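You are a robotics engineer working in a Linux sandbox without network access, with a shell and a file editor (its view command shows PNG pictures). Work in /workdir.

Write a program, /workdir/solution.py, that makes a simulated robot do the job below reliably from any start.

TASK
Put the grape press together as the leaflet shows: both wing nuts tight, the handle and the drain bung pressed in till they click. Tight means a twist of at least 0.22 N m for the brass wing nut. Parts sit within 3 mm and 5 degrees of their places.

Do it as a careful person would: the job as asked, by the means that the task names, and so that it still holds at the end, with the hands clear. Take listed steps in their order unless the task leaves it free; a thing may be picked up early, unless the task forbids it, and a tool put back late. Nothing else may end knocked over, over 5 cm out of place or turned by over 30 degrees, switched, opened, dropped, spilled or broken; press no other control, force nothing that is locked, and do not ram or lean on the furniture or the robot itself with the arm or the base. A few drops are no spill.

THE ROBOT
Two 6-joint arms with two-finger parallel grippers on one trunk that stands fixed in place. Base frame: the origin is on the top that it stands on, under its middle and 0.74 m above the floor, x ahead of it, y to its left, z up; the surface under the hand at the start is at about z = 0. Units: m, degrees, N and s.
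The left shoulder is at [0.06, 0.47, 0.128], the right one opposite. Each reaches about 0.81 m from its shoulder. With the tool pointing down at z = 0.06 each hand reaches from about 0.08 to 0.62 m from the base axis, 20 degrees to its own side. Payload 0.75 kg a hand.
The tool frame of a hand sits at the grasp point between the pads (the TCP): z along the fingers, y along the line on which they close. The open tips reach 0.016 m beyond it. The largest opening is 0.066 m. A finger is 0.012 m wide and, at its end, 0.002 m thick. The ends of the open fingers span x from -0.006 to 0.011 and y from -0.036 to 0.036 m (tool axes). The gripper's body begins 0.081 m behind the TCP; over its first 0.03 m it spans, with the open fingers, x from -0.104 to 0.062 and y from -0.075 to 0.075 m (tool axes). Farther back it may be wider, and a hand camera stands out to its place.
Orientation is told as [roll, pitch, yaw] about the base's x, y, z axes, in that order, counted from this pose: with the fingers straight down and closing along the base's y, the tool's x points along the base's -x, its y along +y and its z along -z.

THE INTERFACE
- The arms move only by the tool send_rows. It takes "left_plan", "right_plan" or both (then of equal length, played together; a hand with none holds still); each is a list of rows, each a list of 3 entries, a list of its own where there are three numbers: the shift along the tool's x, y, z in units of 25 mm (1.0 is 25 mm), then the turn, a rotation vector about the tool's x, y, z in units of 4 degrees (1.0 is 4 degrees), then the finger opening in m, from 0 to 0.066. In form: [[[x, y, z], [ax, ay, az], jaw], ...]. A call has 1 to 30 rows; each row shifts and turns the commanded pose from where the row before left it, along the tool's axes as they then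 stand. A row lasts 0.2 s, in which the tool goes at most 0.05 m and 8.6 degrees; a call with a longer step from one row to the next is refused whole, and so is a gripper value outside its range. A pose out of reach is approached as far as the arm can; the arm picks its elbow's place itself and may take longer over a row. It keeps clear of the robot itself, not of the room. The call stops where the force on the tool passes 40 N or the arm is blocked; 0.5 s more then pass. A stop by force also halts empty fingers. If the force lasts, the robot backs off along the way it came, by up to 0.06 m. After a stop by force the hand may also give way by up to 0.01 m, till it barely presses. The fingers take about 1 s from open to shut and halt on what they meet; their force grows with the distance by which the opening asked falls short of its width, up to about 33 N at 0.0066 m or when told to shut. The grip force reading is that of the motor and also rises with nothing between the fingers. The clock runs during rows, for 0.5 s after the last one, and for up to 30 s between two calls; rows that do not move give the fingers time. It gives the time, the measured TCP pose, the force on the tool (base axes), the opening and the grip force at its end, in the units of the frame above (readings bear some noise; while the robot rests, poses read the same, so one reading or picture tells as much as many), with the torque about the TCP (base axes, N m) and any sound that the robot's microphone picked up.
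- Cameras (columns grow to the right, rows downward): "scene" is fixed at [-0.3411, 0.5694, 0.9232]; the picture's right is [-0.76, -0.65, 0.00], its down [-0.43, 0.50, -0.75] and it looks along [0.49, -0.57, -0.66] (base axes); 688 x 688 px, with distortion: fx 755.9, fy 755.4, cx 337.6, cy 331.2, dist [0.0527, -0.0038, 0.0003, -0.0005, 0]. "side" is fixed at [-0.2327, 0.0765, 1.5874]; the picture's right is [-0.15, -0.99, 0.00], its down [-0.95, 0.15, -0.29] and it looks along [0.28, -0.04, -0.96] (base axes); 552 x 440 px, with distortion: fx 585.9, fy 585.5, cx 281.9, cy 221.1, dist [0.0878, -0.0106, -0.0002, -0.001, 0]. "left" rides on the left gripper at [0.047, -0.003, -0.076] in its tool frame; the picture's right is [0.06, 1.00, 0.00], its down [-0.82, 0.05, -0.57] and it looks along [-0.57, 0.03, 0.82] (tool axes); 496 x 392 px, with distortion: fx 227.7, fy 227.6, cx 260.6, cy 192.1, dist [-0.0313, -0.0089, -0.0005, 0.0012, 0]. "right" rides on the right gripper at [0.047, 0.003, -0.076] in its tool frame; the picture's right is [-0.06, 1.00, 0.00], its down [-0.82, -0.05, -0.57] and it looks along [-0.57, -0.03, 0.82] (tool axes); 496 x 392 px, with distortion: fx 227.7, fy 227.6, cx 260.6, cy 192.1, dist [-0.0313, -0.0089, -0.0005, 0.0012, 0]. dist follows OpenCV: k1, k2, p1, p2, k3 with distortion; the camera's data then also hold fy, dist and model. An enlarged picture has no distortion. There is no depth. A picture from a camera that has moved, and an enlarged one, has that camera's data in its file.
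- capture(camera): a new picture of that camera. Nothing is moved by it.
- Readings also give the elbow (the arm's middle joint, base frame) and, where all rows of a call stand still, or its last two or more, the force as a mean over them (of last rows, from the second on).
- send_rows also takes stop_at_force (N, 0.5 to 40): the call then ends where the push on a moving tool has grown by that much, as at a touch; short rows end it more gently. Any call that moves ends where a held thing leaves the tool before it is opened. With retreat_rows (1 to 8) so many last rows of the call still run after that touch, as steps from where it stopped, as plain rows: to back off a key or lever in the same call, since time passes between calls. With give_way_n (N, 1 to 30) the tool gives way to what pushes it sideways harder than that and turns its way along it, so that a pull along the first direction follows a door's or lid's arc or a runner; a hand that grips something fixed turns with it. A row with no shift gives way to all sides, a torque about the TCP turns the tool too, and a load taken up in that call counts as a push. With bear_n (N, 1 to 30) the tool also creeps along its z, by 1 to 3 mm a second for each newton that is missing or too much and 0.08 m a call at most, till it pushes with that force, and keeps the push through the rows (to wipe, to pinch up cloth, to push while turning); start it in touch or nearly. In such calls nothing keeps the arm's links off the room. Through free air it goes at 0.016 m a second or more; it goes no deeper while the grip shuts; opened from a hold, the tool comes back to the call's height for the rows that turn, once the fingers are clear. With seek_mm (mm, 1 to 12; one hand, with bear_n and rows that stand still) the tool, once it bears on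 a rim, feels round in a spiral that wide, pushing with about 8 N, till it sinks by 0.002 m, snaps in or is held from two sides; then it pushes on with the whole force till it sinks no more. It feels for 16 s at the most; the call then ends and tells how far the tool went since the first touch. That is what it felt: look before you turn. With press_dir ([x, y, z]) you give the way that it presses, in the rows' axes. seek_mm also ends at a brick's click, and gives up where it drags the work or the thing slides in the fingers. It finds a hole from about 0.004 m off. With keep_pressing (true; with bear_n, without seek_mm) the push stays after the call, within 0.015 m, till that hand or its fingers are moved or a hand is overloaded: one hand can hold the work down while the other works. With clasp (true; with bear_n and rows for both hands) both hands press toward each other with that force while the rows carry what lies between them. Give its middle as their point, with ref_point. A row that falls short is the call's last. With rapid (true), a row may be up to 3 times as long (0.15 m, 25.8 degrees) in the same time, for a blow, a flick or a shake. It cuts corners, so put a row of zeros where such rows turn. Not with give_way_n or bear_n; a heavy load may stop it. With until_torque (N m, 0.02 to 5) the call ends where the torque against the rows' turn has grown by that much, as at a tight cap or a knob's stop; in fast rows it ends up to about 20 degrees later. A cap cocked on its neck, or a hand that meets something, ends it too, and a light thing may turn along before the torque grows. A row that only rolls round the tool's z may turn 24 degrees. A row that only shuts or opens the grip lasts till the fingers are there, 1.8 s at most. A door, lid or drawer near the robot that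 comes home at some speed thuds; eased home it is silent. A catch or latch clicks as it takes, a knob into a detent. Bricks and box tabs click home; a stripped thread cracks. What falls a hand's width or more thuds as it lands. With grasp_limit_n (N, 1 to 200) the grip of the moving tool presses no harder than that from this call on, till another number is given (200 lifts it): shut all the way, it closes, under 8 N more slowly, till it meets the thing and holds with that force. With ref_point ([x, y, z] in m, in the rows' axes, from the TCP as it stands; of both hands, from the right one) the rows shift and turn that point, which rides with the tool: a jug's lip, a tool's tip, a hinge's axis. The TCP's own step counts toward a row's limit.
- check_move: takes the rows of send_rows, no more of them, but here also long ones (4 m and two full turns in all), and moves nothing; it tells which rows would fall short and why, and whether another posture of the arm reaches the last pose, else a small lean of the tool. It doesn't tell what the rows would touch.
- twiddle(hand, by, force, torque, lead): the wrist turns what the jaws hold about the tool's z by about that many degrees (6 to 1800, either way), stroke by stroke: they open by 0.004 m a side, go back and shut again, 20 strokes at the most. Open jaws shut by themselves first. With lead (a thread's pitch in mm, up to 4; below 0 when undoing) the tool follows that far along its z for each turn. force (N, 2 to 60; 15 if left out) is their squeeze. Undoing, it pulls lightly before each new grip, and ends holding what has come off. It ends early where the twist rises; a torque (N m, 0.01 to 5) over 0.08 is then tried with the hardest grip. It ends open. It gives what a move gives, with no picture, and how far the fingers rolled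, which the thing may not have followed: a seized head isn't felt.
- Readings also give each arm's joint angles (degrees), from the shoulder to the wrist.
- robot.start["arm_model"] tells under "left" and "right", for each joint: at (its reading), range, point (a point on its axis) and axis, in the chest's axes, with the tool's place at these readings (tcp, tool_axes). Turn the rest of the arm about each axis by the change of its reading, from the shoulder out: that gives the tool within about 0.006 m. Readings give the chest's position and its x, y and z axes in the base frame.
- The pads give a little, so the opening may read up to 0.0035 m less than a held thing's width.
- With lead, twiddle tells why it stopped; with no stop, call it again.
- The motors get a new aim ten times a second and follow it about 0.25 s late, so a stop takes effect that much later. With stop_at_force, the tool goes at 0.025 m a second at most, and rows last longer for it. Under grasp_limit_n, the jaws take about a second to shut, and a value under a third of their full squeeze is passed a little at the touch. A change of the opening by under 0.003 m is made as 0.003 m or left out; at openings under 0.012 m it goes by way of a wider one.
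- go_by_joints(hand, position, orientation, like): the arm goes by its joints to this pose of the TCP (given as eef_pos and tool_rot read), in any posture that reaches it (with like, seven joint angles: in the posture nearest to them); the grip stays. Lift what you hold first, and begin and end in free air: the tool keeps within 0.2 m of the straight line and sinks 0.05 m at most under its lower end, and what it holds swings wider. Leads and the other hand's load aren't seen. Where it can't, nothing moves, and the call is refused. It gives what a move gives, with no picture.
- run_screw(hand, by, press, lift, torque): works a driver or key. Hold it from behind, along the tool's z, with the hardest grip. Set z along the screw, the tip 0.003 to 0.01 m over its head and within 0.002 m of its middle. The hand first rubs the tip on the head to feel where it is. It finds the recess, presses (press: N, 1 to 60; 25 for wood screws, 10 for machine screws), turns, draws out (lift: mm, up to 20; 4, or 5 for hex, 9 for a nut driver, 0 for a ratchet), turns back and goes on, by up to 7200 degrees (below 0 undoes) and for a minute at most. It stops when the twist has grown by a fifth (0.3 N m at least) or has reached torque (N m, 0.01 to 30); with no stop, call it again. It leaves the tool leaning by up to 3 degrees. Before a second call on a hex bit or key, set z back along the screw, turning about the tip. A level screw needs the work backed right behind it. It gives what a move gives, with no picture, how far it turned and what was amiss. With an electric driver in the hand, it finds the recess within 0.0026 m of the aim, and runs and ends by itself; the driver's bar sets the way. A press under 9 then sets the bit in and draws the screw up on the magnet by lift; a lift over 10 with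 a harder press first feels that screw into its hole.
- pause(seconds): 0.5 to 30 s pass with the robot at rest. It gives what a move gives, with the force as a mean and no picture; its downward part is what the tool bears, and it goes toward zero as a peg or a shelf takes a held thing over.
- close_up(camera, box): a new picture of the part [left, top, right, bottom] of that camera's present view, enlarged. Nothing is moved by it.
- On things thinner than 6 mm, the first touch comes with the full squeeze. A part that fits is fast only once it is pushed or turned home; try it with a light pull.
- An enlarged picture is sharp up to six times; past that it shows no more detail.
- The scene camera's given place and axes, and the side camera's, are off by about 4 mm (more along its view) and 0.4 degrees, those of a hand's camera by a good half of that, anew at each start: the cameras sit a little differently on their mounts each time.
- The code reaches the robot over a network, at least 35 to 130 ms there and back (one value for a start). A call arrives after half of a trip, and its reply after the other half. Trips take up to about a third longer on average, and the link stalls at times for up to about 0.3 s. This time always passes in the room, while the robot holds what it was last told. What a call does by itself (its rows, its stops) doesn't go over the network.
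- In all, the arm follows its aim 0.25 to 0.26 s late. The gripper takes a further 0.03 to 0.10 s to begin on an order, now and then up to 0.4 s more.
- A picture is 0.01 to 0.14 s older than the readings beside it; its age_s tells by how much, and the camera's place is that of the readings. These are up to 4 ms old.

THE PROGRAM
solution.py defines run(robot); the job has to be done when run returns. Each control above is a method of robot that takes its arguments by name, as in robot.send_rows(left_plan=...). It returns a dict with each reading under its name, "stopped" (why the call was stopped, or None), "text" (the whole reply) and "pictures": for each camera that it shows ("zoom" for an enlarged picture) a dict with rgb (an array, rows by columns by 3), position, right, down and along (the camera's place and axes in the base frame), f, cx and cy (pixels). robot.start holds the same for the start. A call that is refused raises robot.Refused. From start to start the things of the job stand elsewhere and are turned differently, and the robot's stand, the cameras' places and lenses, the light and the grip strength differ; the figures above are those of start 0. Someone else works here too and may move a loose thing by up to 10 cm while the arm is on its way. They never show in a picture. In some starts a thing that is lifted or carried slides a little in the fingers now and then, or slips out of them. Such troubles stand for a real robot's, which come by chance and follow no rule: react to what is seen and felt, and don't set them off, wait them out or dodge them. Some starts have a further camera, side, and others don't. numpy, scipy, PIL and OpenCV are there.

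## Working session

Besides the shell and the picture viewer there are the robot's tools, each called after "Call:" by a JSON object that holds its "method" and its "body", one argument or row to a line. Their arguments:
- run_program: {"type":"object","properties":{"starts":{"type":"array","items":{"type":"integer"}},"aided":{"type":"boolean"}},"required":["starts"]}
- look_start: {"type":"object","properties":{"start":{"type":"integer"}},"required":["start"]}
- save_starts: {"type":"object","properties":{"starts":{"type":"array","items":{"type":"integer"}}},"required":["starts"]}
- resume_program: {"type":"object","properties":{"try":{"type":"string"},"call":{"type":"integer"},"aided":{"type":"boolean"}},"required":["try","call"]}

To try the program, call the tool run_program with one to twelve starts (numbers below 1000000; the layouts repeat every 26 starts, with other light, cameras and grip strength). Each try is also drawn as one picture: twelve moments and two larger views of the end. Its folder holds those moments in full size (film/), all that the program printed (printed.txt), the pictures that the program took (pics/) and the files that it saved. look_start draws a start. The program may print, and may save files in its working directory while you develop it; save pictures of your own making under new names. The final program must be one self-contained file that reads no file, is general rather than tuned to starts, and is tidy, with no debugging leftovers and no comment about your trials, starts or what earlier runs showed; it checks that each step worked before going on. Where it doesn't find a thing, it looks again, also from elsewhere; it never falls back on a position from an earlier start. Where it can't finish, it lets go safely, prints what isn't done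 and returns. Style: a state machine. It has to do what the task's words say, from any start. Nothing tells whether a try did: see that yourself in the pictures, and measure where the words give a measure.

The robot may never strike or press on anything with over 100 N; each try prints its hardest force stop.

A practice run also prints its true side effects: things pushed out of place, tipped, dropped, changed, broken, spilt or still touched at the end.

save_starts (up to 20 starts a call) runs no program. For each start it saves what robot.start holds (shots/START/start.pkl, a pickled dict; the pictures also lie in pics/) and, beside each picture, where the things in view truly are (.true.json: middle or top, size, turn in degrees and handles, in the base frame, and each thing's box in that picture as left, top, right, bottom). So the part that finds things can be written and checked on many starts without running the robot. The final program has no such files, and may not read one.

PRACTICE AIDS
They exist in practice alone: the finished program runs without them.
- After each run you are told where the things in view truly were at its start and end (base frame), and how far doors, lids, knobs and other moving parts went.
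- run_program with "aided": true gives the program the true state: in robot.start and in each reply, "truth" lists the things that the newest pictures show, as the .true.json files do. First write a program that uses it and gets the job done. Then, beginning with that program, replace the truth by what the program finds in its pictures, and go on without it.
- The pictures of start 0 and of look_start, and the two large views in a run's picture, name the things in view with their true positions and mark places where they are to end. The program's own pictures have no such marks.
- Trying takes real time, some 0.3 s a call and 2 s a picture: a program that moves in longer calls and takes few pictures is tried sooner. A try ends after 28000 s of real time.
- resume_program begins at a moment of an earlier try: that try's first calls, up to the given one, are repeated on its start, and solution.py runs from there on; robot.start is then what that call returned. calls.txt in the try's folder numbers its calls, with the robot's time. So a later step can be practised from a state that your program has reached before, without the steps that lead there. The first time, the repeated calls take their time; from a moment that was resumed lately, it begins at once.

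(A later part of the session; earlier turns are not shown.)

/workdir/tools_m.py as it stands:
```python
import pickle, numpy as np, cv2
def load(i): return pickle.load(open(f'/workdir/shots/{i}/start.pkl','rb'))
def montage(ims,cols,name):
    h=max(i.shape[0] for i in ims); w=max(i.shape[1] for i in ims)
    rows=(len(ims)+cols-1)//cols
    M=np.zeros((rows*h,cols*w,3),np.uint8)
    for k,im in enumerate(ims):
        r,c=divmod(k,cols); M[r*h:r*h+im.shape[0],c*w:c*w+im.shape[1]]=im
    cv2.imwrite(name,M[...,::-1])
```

Call:
{"method": "run_program", "body": {
  "starts": [0],
  "aided": true
}}

```text
start 0: the program ran to its end; ended at 4 s after 15 calls; force stops 0; side effects: none; picture: runs/003_start0/film.png
truly, at the start (base frame, m): oak stave middle [0.083, 0.144, 0.066], turned -80.0 degrees; oak stave middle [0.134, 0.153, 0.066], turned -80.0 degrees; oak stave middle [0.091, 0.098, 0.066], turned -80.0 degrees; oak stave middle [0.143, 0.108, 0.066], turned -80.0 degrees; oak stave middle [0.1, 0.053, 0.066], turned -80.0 degrees; oak stave middle [0.151, 0.062, 0.066], turned -80.0 degrees; oak stave middle [0.187, -0.304, 0.066], turned -84.0 degrees; oak stave middle [0.239, -0.298, 0.066], turned -84.0 degrees; oak stave middle [0.192, -0.349, 0.066], turned -84.0 degrees; oak stave middle [0.244, -0.344, 0.066], turned -84.0 degrees; oak stave middle [0.197, -0.395, 0.066], turned -84.0 degrees; oak stave middle [0.249, -0.39, 0.066], turned -84.0 degrees; black eared hoop middle [0.425, 0.051, 0.008], turned -83.0 degrees; tinned top hoop middle [0.426, -0.221, 0.01], turned 79.0 degrees; press follower middle [0.439, -0.531, 0.042], turned -156.0 degrees; red press beam middle [0.377, 0.071, 0.044], turned 98.0 degrees
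truly, at the end (base frame, m): oak stave middle [0.083, 0.144, 0.066], turned -80.0 degrees; oak stave middle [0.134, 0.153, 0.066], turned -80.0 degrees; oak stave middle [0.091, 0.098, 0.066], turned -80.0 degrees; oak stave middle [0.143, 0.108, 0.066], turned -80.0 degrees; oak stave middle [0.1, 0.053, 0.066], turned -80.0 degrees; oak stave middle [0.151, 0.062, 0.066], turned -80.0 degrees; oak stave middle [0.187, -0.304, 0.066], turned -84.0 degrees; oak stave middle [0.239, -0.298, 0.066], turned -84.0 degrees; oak stave middle [0.192, -0.349, 0.066], turned -84.0 degrees; oak stave middle [0.244, -0.344, 0.066], turned -84.0 degrees; oak stave middle [0.197, -0.395, 0.066], turned -84.0 degrees; oak stave middle [0.249, -0.39, 0.066], turned -84.0 degrees; black eared hoop middle [0.425, 0.051, 0.008], turned -83.0 degrees; tinned top hoop middle [0.426, -0.221, 0.01], turned 79.0 degrees; press follower middle [0.439, -0.531, 0.042], turned -156.0 degrees; red press beam middle [0.377, 0.071, 0.044], turned 98.0 degrees
ize': [0.101, 0.101, 0.084], 'yaw': -156.0, 'tilt': 0, 'foot_top_z': [0.0, 0.084]}
{'name': 'red press beam', 'centre': [0.377, 0.071, 0.044], 'size': [0.22, 0.034, 0.087], 'yaw': 98.0, 'tilt': 0, 'foot_top_z': [0.0, 0.087]}

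{'name': 'oak stave', 'centre': [0.083, 0.144, 0.066], 'size': [0.012, 0.023, 0.115], 'yaw': -80.0, 'tilt': 0, 'foot_top_z': [0.008, 0.123]}
{'name': 'oak stave', 'centre': [0.134, 0.153, 0.066], 'size': [0.012, 0.023, 0.115], 'yaw': -80.0, 'tilt': 0, 'foot_top_z': [0.008, 0.123]}
{'name': 'oak stave', 'centre': [0.091, 0.098, 0.066], 'size': [0.012, 0.023, 0.115], 'yaw': -80.0, 'tilt': 0, 'foot_top_z': [0.008, 0.123]}
{'name': 'oak stave', 'centre': [0.143, 0.108, 0.066], 'size': [0.012, 0.023, 0.115], 'yaw': -80.0, 'tilt': 0, 'foot_top_z': [0.008, 0.123]}
{'name': 'oak stave', 'centre': [0.1, 0.053, 0.066], 'size': [0.012, 0.023, 0.115], 'yaw': -80.0, 'tilt': 0, 'foot_top_z': [0.008, 0.123]}
{'name': 'oak stave', 'centre': [0.151, 0.062, 0.066], 'size': [0.012, 0.023, 0.115], 'yaw': -80.0, 'tilt': 0, 'foot_top_z': [0.008, 0.123]}
{'name': 'oak stave', 'centre': [0.187, -0.304, 0.066], 'size': [0.012, 0.023, 0.115], 'yaw': -84.0, 'tilt': 0, 'foot_top_z': [0.008, 0.123]}
{'name': 'oak stave', 'centre': [0.239, -0.298, 0.066], 'size': [0.012, 0.023, 0.115], 'yaw': -84.0, 'tilt': 0, 'foot_top_z': [0.008, 0.123]}
{'name': 'oak stave', 'centre': [0.192, -0.349, 0.066], 'size': [0.012, 0.023, 0.115], 'yaw': -84.0, 'tilt': 0, 'foot_top_z': [0.008, 0.123]}
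{'name': 'oak stave', 'centre': [0.244, -0.344, 0.066], 'size': [0.012, 0.023, 0.115], 'yaw': -84.0, 'tilt': 0, 'foot_top_z': [0.008, 0.123]}
{'name': 'oak stave', 'centre': [0.197, -0.395, 0.066], 'size': [0.012, 0.023, 0.115], 'yaw': -84.0, 'tilt': 0, 'foot_top_z': [0.008, 0.123]}
{'name': 'oak stave', 'centre': [0.249, -0.39, 0.066], 'size': [0.012, 0.023, 0.115], 'yaw': -84.0, 'tilt': 0, 'foot_top_z': [0.008, 0.123]}
{'name': 'black eared hoop', 'centre': [0.425, 0.051, 0.008], 'size': [0.216, 0.139, 0.016], 'yaw': -83.0, 'tilt': 0, 'foot_top_z': [0.0, 0.016]}
{'name': 'tinned top hoop', 'centre': [0.426, -0.221, 0.01], 'size': [0.139, 0.139, 0.019], 'yaw': 79.0, 'tilt': 0, 'foot_top_z': [0.0, 0.019]}
{'name': 'press follower', 'centre': [0.439, -0.531, 0.042], 'size': [0.101, 0.101, 0.084], 'yaw': -156.0, 'tilt': 0, 'foot_top_z': [0.0, 0.084]}
{'name': 'red press beam', 'centre': [0.377, 0.071, 0.044], 'size': [0.22, 0.034, 0.087], 'yaw': 98.0, 'tilt': 0, 'foot_top_z': [0.0, 0.087]}
```

```bash
cd /workdir; ls runs/003_start0 runs/003_start0/*/; cat runs/003_start0/calls.txt; grep -v "oak stave" runs/003_start0/printed.txt | head -60 | cut -c1-400; python3 -c "
from tools_m import *
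import glob
fs=sorted(glob.glob('runs/003_start0/pics/*zoom*.png'))
ims=[cv2.imread(f)[...,::-1] for f in fs]
print([i.shape for i in ims])
montage(ims[1:5],2,'tmp/a.png'); montage(ims[5:],4,'tmp/b.png')
"
```

```text
runs/003_start0:
calls.txt
film
film.png
pics
printed.txt
solution.py

runs/003_start0/film/:
00_0s.png
01_0s.png
02_0s.png
03_0s.png
04_0s.png
05_0s.png
06_4s.png
07_4s.png
08_4s.png
09_4s.png
10_4s.png
11_4s.png

runs/003_start0/pics/:
000_left.json
000_left.png
000_right.json
000_right.png
000_scene.json
000_scene.png
000_side.json
000_side.png
002_zoom.json
002_zoom.png
003_zoom.json
003_zoom.png
004_zoom.json
004_zoom.png
005_zoom.json
005_zoom.png
006_zoom.json
006_zoom.png
007_zoom.json
007_zoom.png
008_zoom.json
008_zoom.png
009_zoom.json
009_zoom.png
010_zoom.json
010_zoom.png
011_zoom.json
011_zoom.png
012_zoom.json
012_zoom.png
013_zoom.json
013_zoom.png
014_zoom.json
014_zoom.png
015_side.json
015_side.png
1 3.6 s pause
2 3.6 s close_up
3 3.7 s close_up
4 3.7 s close_up
5 3.8 s close_up
6 3.8 s close_up
7 3.9 s close_up
8 4.0 s close_up
9 4.0 s close_up
10 4.0 s close_up
11 4.1 s close_up
12 4.2 s close_up
13 4.2 s close_up
14 4.3 s close_up
15 4.3 s capture
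dict_keys(['stopped', 'text', 't', 'left_eef_pos', 'left_tool_rot', 'left_force', 'left_ft_torque', 'left_width', 'left_finger_force', 'left_joint angles', 'left_elbow', 'right_eef_pos', 'right_tool_rot', 'right_force', 'right_ft_torque', 'right_width', 'right_finger_force', 'right_joint angles', 'right_elbow', 'chest position', 'chest axes', 'truth', 'pictures', 'arm_model'])
{'name': 'black eared hoop', 'centre': [0.425, 0.051, 0.008], 'size': [0.216, 0.139, 0.016], 'yaw': -83.0, 'tilt': 0, 'foot_top_z': [0.0, 0.016]}
{'name': 'tinned top hoop', 'centre': [0.426, -0.221, 0.01], 'size': [0.139, 0.139, 0.019], 'yaw': 79.0, 'tilt': 0, 'foot_top_z': [0.0, 0.019]}
{'name': 'press follower', 'centre': [0.439, -0.531, 0.042], 'size': [0.101, 0.101, 0.084], 'yaw': -156.0, 'tilt': 0, 'foot_top_z': [0.0, 0.084]}
{'name': 'red press beam', 'centre': [0.377, 0.071, 0.044], 'size': [0.22, 0.034, 0.087], 'yaw': 98.0, 'tilt': 0, 'foot_top_z': [0.0, 0.087]}
t: 3.6
left_eef_pos: [0.2999, 0.4703, 0.3261]
left_tool_rot: [0.0, 0.4, -0.1]
left_force: [0.6, 0.6, 0.3]
left_mean force: [0.99, 0.63, 0.81]
left_ft_torque: [-0.01, 0.05, -0.01]
left_width: 0.0661
left_finger_force: 0.1
left_joint angles: [-0.1, -19.3, 0.0, 90.9, 0.0, 108.9, -0.3]
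left_elbow: [0.017, 0.47, 0.4313]
right_eef_pos: [0.3005, -0.3401, 0.3007]
right_tool_rot: [0.1, 0.6, 0.1]
right_force: [1.9, 2.7, 3.6]
right_mean force: [2.43, 2.27, 3.28]
right_ft_torque: [-0.13, 0.17, -0.03]
right_width: 0.0661
right_finger_force: 0.0
right_joint angles: [28.1, -14.5, 0.0, 91.7, 0.4, 103.4, 28.1]
right_elbow: [0.0449, -0.4782, 0.433]
chest position: [-0.0, 0.0, 0.128]
chest axes: [[1.0, 0.0, 0.0], [0.0, 1.0, 0.0], [0.0, 0.0, 1.0]]
2.55 times; it has an f, cx and cy of its own
{'position': array([-0.3411,  0.5694,  0.9232]), 'right': array([-0.7569, -0.6536,  0.    ]), 'down': array([-0.4344,  0.5031, -0.7471]), 'along': array([ 0.4883, -0.5655, -0.6647]), 'f': 1931.3, 'cx': 869.1, 'cy': 512.2, 'age_s': 0.112, 'rgb': (688, 688, 3)}
{'name': 'black eared hoop', 'centre': [0.425, 0.051, 0.008], 'size': [0.216, 0.139, 0.016], 'yaw': -83.0, 'tilt': 0, 'foot_top_z': [0.0, 0.016]}
{'name': 'tinned top hoop', 'centre': [0.426, -0.221, 0.01], 'size': [0.139, 0.139, 0.019], 'yaw': 79.0, 'tilt': 0, 'foot_top_z': [0.0, 0.019]}
{'name': 'press follower', 'centre': [0.439, -0.531, 0.042], 'size': [0.101, 0.101, 0.084], 'yaw': -156.0, 'tilt': 0, 'foot_top_z': [0.0, 0.084]}
{'name': 'red press beam', 'centre': [0.377, 0.071, 0.044], 'size': [0.22, 0.034, 0.087], 'yaw': 98.0, 'tilt': 0, 'foot_top_z': [0.0, 0.087]}
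{'name': 'black eared hoop', 'centre': [0.425, 0.051, 0.008], 'size': [0.216, 0.139, 0.016], 'yaw': -83.0, 'tilt': 0, 'foot_top_z': [0.0, 0.016]}
{'name': 'tinned top hoop', 'centre': [0.426, -0.221, 0.01], 'size': [0.139, 0.139, 0.019], 'yaw': 79.0, 'tilt': 0, 'foot_top_z': [0.0, 0.019]}
{'name': 'press follower', 'centre': [0.439, -0.531, 0.042], 'size': [0.101, 0.101, 0.084], 'yaw': -156.0, 'tilt': 0, 'foot_top_z': [0.0, 0.084]}
{'name': 'red press beam', 'centre': [0.377, 0.071, 0.044], 'size': [0.22, 0.034, 0.087], 'yaw': 98.0, 'tilt': 0, 'foot_top_z': [0.0, 0.087]}

{'name': 'black eared hoop', 'centre': [0.425, 0.051, 0.008], 'size': [0.216, 0.139, 0.016], 'yaw': -83.0, 'tilt': 0, 'foot_top_z': [0.0, 0.016]}
{'name': 'tinned top hoop', 'centre': [0.426, -0.221, 0.01], 'size': [0.139, 0.139, 0.019], 'yaw': 79.0, 'tilt': 0, 'foot_top_z': [0.0, 0.019]}
{'name': 'press follower', 'centre': [0.439, -0.531, 0.042], 'size': [0.101, 0.101, 0.084], 'yaw': -156.0, 'tilt': 0, 'foot_top_z': [0.0, 0.084]}
{'name': 'red press beam', 'centre': [0.377, 0.071, 0.044], 'size': [0.22, 0.034, 0.087], 'yaw': 98.0, 'tilt': 0, 'foot_top_z': [0.0, 0.087]}

{'name': 'black eared hoop', 'centre': [0.425, 0.051, 0.008], 'size': [0.216, 0.139, 0.016], 'yaw': -83.0, 'tilt': 0, 'foot_top_z': [0.0, 0.016]}
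{'name': 'tinned top hoop', 'centre': [0.426, -0.221, 0.01], 'size': [0.139, 0.139, 0.019], 'yaw': 79.0, 'tilt': 0, 'foot_top_z': [0.0, 0.019]}
{'name': 'press follower', 'centre': [0.439, -0.531, 0.042], 'size': [0.101, 0.101, 0.084], 'yaw': -156.0, 'tilt': 0, 'foot_top_z': [0.0, 0.084]}
{'name': 'red press beam', 'centre': [0.377, 0.071, 0.044], 'size': [0.22, 0.034, 0.087], 'yaw': 98.0, 'tilt': 0, 'foot_top_z': [0.0, 0.087]}

{'name': 'black eared hoop', 'centre': [0.425, 0.051, 0.008], 'size': [0.216, 0.139, 0.016], 'yaw': -83.0, 'tilt': 0, 'foot_top_z': [0.0, 0.016]}
{'name': 'tinned top hoop', 'centre': [0.426, -0.221, 0.01], 'size': [0.139, 0.139, 0.019], 'yaw': 79.0, 'tilt': 0, 'foot_top_z': [0.0, 0.019]}
{'name': 'press follower', 'centre': [0.439, -0.531, 0.042], 'size': [0.101, 0.101, 0.084], 'yaw': -156.0, 'tilt': 0, 'foot_top_z': [0.0, 0.084]}
{'name': 'red press beam', 'centre': [0.377, 0.071, 0.044], 'size': [0.22, 0.034, 0.087], 'yaw': 98.0, 'tilt': 0, 'foot_top_z': [0.0, 0.087]}

{'name': 'black eared hoop', 'centre': [0.425, 0.051, 0.008], 'size': [0.216, 0.139, 0.016], 'yaw': -83.0, 'tilt': 0, 'foot_top_z': [0.0, 0.016]}
{'name': 'tinned top hoop', 'centre': [0.426, -0.221, 0.01], 'size': [0.139, 0.139, 0.019], 'yaw': 79.0, 'tilt': 0, 'foot_top_z': [0.0, 0.019]}
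{'name': 'press follower', 'centre': [0.439, -0.531, 0.042], 'size': [0.101, 0.101, 0.084], 'yaw': -156.0, 'tilt': 0, 'foot_top_z': [0.0, 0.084]}
{'name': 'red press beam', 'centre': [0.377, 0.071, 0.044], 'size': [0.22, 0.034, 0.087], 'yaw': 98.0, 'tilt': 0, 'foot_top_z': [0.0, 0.087]}

{'name': 'black eared hoop', 'centre': [0.425, 0.051, 0.008], 'size': [0.216, 0.139, 0.016], 'yaw': -83.0, 'tilt': 0, 'foot_top_z': [0.0, 0.016]}
{'name': 'tinned top hoop', 'centre': [0.426, -0.221, 0.01], 'size': [0.139, 0.139, 0.019], 'yaw': 79.0, 'tilt': 0, 'foot_top_z': [0.0, 0.019]}
{'name': 'press follower', 'centre': [0.439, -0.531, 0.042], 'size': [0.101, 0.101, 0.084], 'yaw': -156.0, 'tilt': 0, 'foot_top_z': [0.0, 0.084]}
[(688, 688, 3), (688, 688, 3), (688, 688, 3), (688, 688, 3), (688, 688, 3), (688, 688, 3), (688, 688, 3), (688, 688, 3), (688, 688, 3), (688, 688, 3), (688, 688, 3), (688, 688, 3), (688, 688, 3)]
```

View /workdir/tmp/a.png

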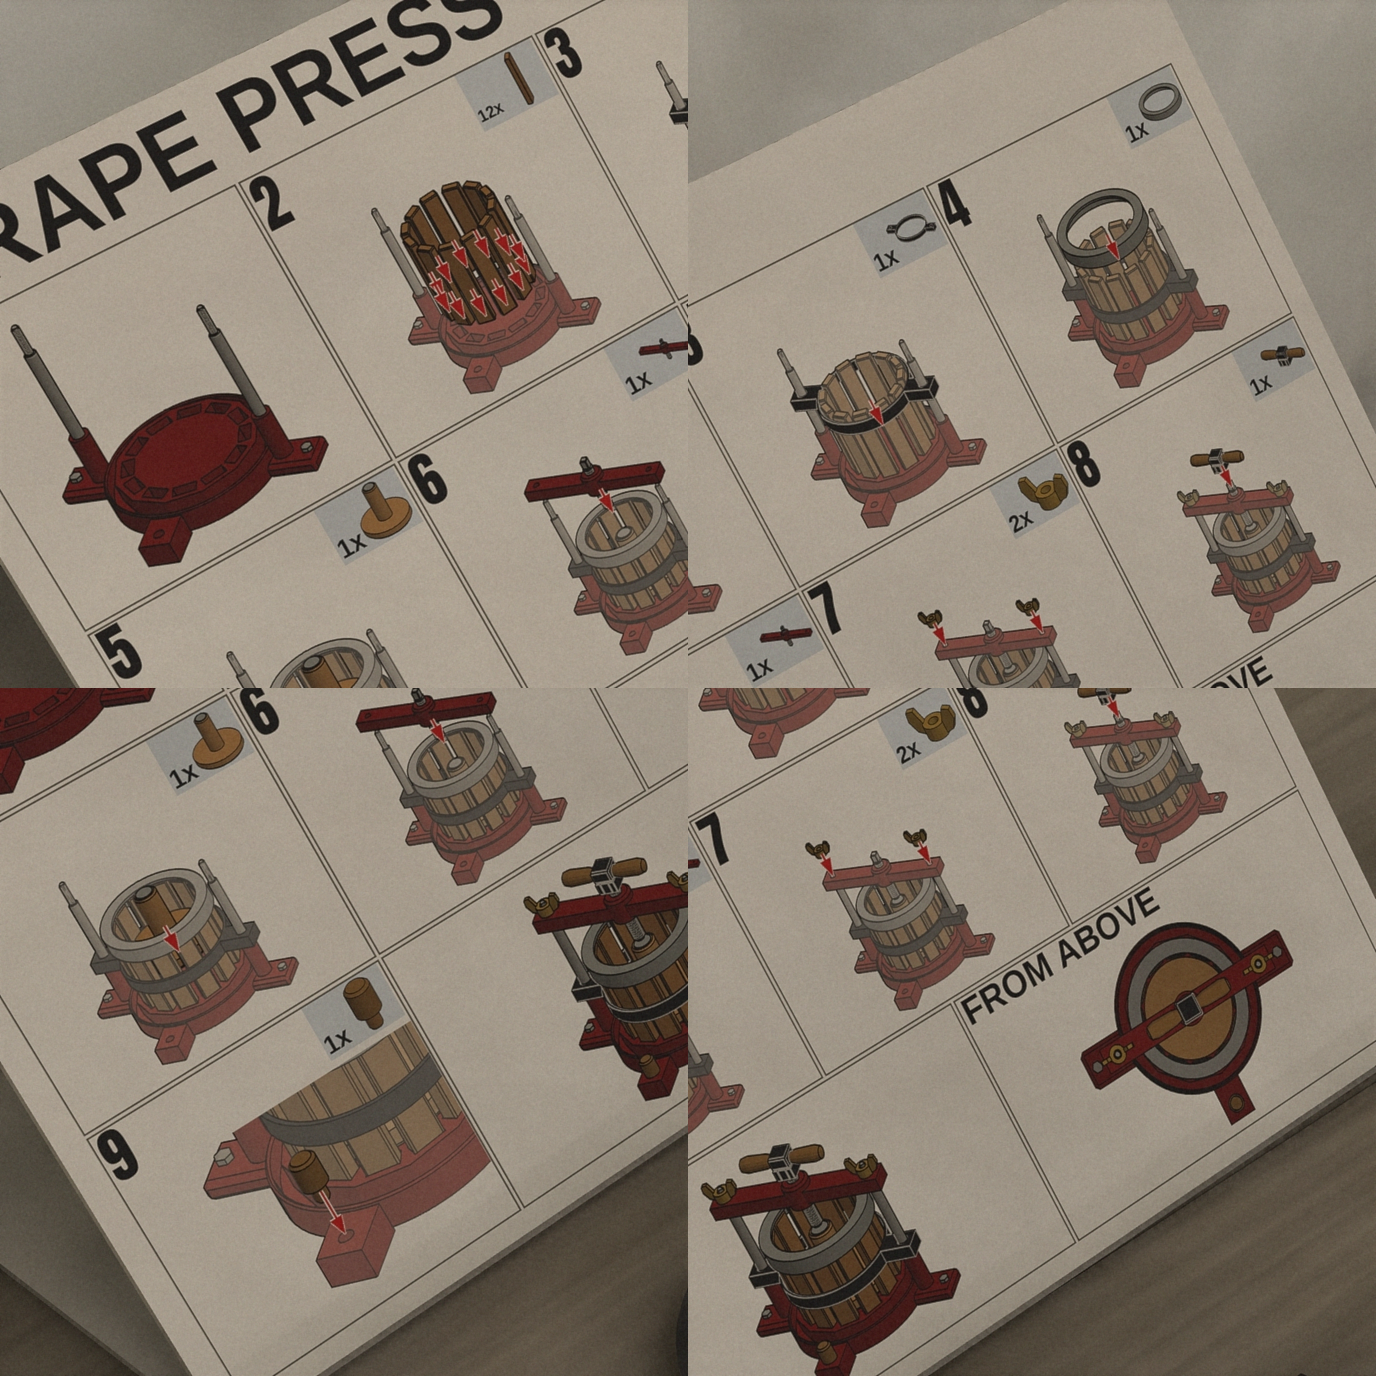

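View /workdir/tmp/b.png

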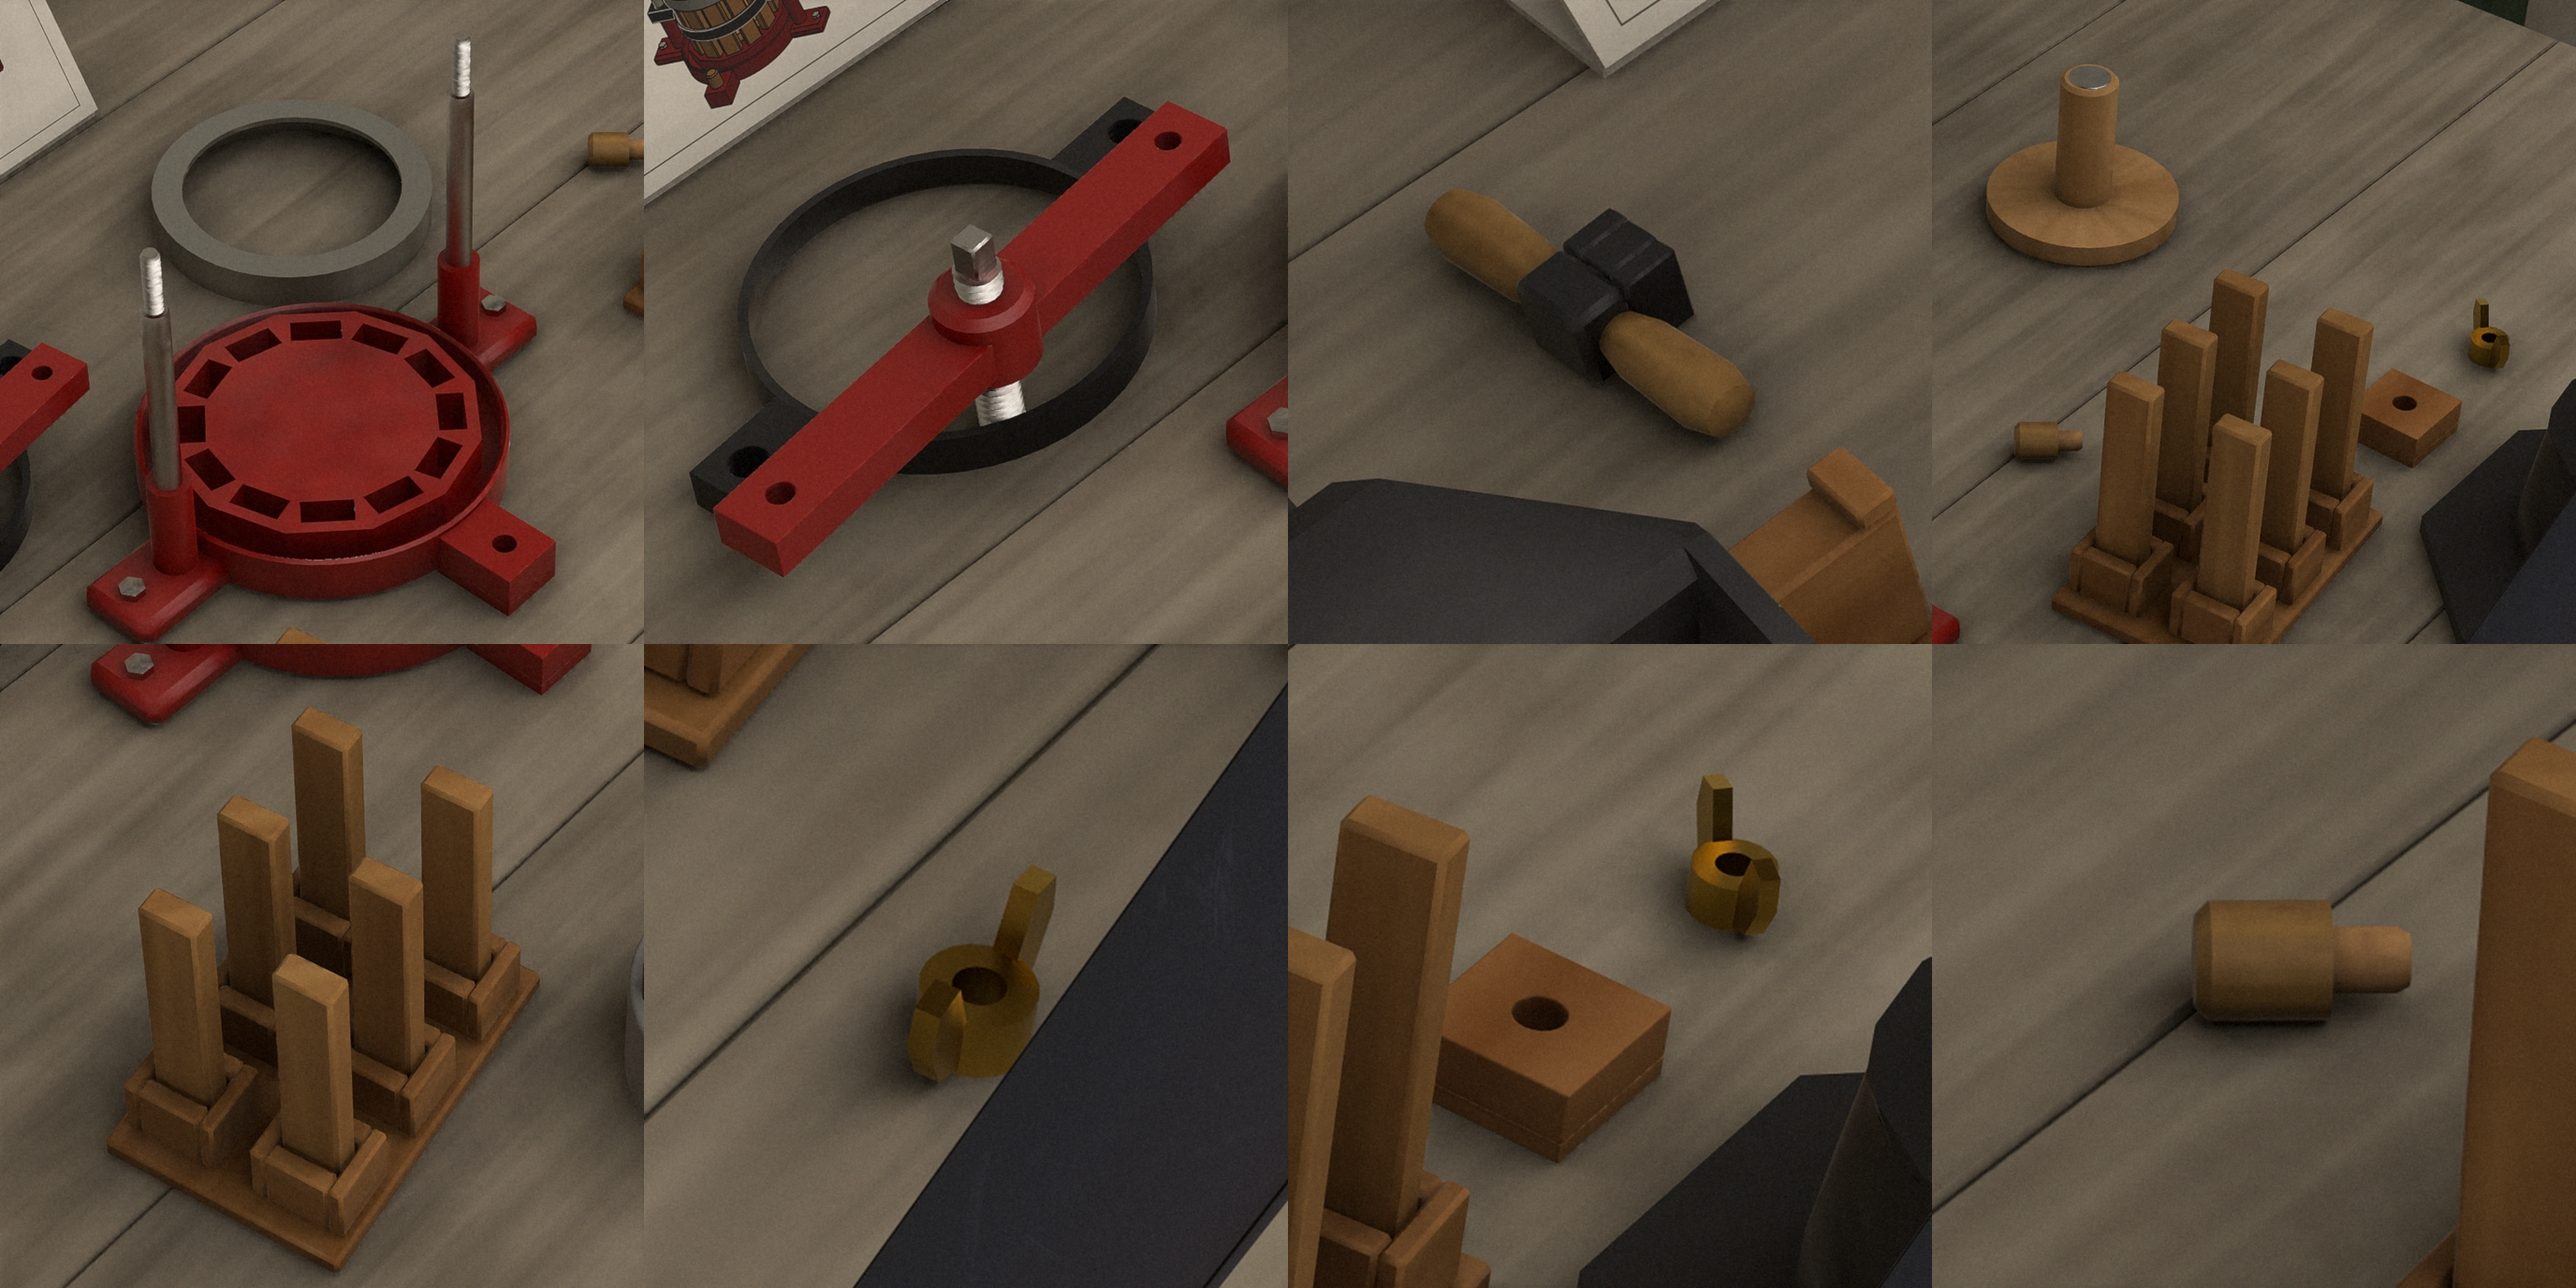

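```bash
cd /workdir; cat >> tools_m.py <<'E'
def proj(p,P):
    P=np.asarray(P,float); d=P-np.asarray(p['position'])
    x=d@np.asarray(p['right']); y=d@np.asarray(p['down']); z=d@np.asarray(p['along'])
    x=x/z;y=y/z
    if 'dist' in p:
        k1,k2,p1,p2,k3=p['dist']; r2=x*x+y*y; s=1+k1*r2+k2*r2*r2
        x,y=x*s+2*p1*x*y+p2*(r2+2*x*x), y*s+p1*(r2+2*y*y)+2*p2*x*y
    return np.stack([p['f']*x+p['cx'],p.get('fy',p['f'])*y+p['cy']],-1)
def ortho(p,z=0.0,xr=(0.72,-0.1),yr=(0.72,-0.72),res=0.002):
    xs=np.arange(xr[0],xr[1],-res); ys=np.arange(yr[0],yr[1],-res)
    X,Y=np.meshgrid(xs,ys,indexing='ij'); uv=proj(p,np.stack([X,Y,np.full_like(X,z)],-1)).astype(np.float32)
    return cv2.remap(p['rgb'],uv[...,0],uv[...,1],cv2.INTER_CUBIC)
E
python3 -c "
from tools_m import *
for i in range(40):
    p=load(i)['pictures']['side']; print(i,p['position'],p['along'],p['f'],p['rgb'].shape)
for k in range(0,26,14):
    ims=[]
    for i in range(k,min(k+15,26)):
        im=ortho(load(i)['pictures']['side'],0.01,res=0.0022); cv2.putText(im,str(i),(10,30),0,1,(255,0,0),2); ims.append(im)
    montage(ims,3,f'tmp/s{k}.png')
"

```

```text
0 [-0.2327  0.0765  1.5874] [ 0.2821 -0.0433 -0.9584] 585.9 (440, 552, 3)
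1 [ 0.0677 -0.7824  1.0008] [ 0.1333  0.5722 -0.8092] 394.8 (440, 552, 3)
2 [-0.1783 -0.1993  1.549 ] [ 0.2952  0.0492 -0.9542] 585.9 (440, 552, 3)
3 [0.0318 0.0387 1.2132] [ 0.1725 -0.0855 -0.9813] 376.1 (440, 552, 3)
4 [-0.1018 -0.1696  1.2201] [ 0.3027  0.0789 -0.9498] 528.6 (440, 552, 3)
5 [0.0109 0.0858 1.2762] [ 0.1852 -0.0408 -0.9818] 459.3 (440, 552, 3)
6 [-0.0446 -0.4772  1.2097] [ 0.1576  0.228  -0.9608] 428.4 (440, 552, 3)
7 [-0.2604 -0.3181  1.4963] [ 0.3263  0.1444 -0.9342] 585.9 (440, 552, 3)
8 [0.0188 0.076  1.2455] [ 0.1792 -0.0556 -0.9822] 427.4 (440, 552, 3)
9 [-0.1238  0.042   1.2166] [ 0.2882 -0.0389 -0.9568] 441.2 (440, 552, 3)
10 [-0.0601  0.0438  1.2491] [ 0.23   -0.0263 -0.9728] 417.8 (440, 552, 3)
11 [ 0.0287 -0.037   1.2358] [ 0.1408 -0.006  -0.99  ] 498.5 (440, 552, 3)
12 [-0.0338 -0.382   1.206 ] [ 0.2367  0.2431 -0.9407] 506.6 (440, 552, 3)
13 [-0.1344  0.0679  1.1824] [ 0.3383 -0.0254 -0.9407] 448.4 (440, 552, 3)
14 [ 0.0352 -0.0849  1.2375] [ 0.1719  0.0201 -0.9849] 516.1 (440, 552, 3)
15 [-0.1058  0.0651  1.2366] [ 0.2743 -0.0486 -0.9604] 541.6 (440, 552, 3)
16 [-0.0622  0.2173  1.2485] [ 0.2486 -0.047  -0.9675] 467.3 (440, 552, 3)
17 [4.0000e-04 3.0110e-01 1.1986e+00] [ 0.1824 -0.1991 -0.9628] 441.6 (440, 552, 3)
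18 [-0.1952  0.2967  1.5076] [ 0.2842 -0.1288 -0.9501] 585.9 (440, 552, 3)
19 [0.2749 0.244  1.2792] [-0.0463 -0.0579 -0.9973] 385.7 (440, 552, 3)
20 [0.4438 0.1336 1.3076] [-0.1629 -0.034  -0.9861] 430.2 (440, 552, 3)
21 [ 0.1376 -0.0956  1.306 ] [ 0.053   0.1516 -0.987 ] 413.2 (440, 552, 3)
22 [0.0462 0.041  1.2124] [ 0.1188 -0.0066 -0.9929] 474.8 (440, 552, 3)
23 [-0.1032 -0.1245  1.2009] [ 0.2688  0.0808 -0.9598] 428.6 (440, 552, 3)
24 [ 0.0208 -0.1557  1.2328] [ 0.1762  0.0373 -0.9836] 483.0 (440, 552, 3)
25 [-0.018   0.1986  1.2635] [ 0.2208 -0.1452 -0.9645] 455.4 (440, 552, 3)
26 [-2.0000e-04 -1.5020e-01  1.2885e+00] [ 0.2052 -0.0201 -0.9785] 585.9 (440, 552, 3)
27 [-0.0853 -0.1162  1.2695] [ 0.2779  0.0371 -0.9599] 459.7 (440, 552, 3)
28 [-0.0687 -0.0667  1.2184] [ 0.2592  0.0328 -0.9653] 423.7 (440, 552, 3)
29 [-0.079  -0.0431  1.2433] [ 0.2451  0.0999 -0.9643] 352.7 (440, 552, 3)
30 [-0.1777  0.0428  1.5764] [ 0.2756 -0.0158 -0.9612] 585.9 (440, 552, 3)
31 [-0.2137 -0.0548  1.2166] [ 0.3485  0.0478 -0.9361] 471.4 (440, 552, 3)
32 [-0.1548 -0.0551  1.5986] [ 0.2343 -0.017  -0.972 ] 505.1 (440, 552, 3)
33 [ 0.0965 -0.1372  1.2468] [ 0.0888  0.0328 -0.9955] 481.2 (440, 552, 3)
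34 [ 0.0322 -0.2364  1.2422] [ 0.1676  0.0944 -0.9813] 478.2 (440, 552, 3)
35 [-0.066  -0.1261  1.2155] [ 0.2823  0.1079 -0.9532] 427.1 (440, 552, 3)
36 [ 0.2843 -0.0025  1.2879] [-0.05   -0.0887 -0.9948] 382.4 (440, 552, 3)
37 [ 0.0242 -0.1479  1.2257] [ 0.1519  0.0989 -0.9834] 438.1 (440, 552, 3)
38 [-0.1409 -0.2509  1.2024] [ 0.3507  0.1247 -0.9281] 473.3 (440, 552, 3)
39 [0.0218 0.1794 1.2143] [ 0.1824 -0.1682 -0.9687] 519.6 (440, 552, 3)
```

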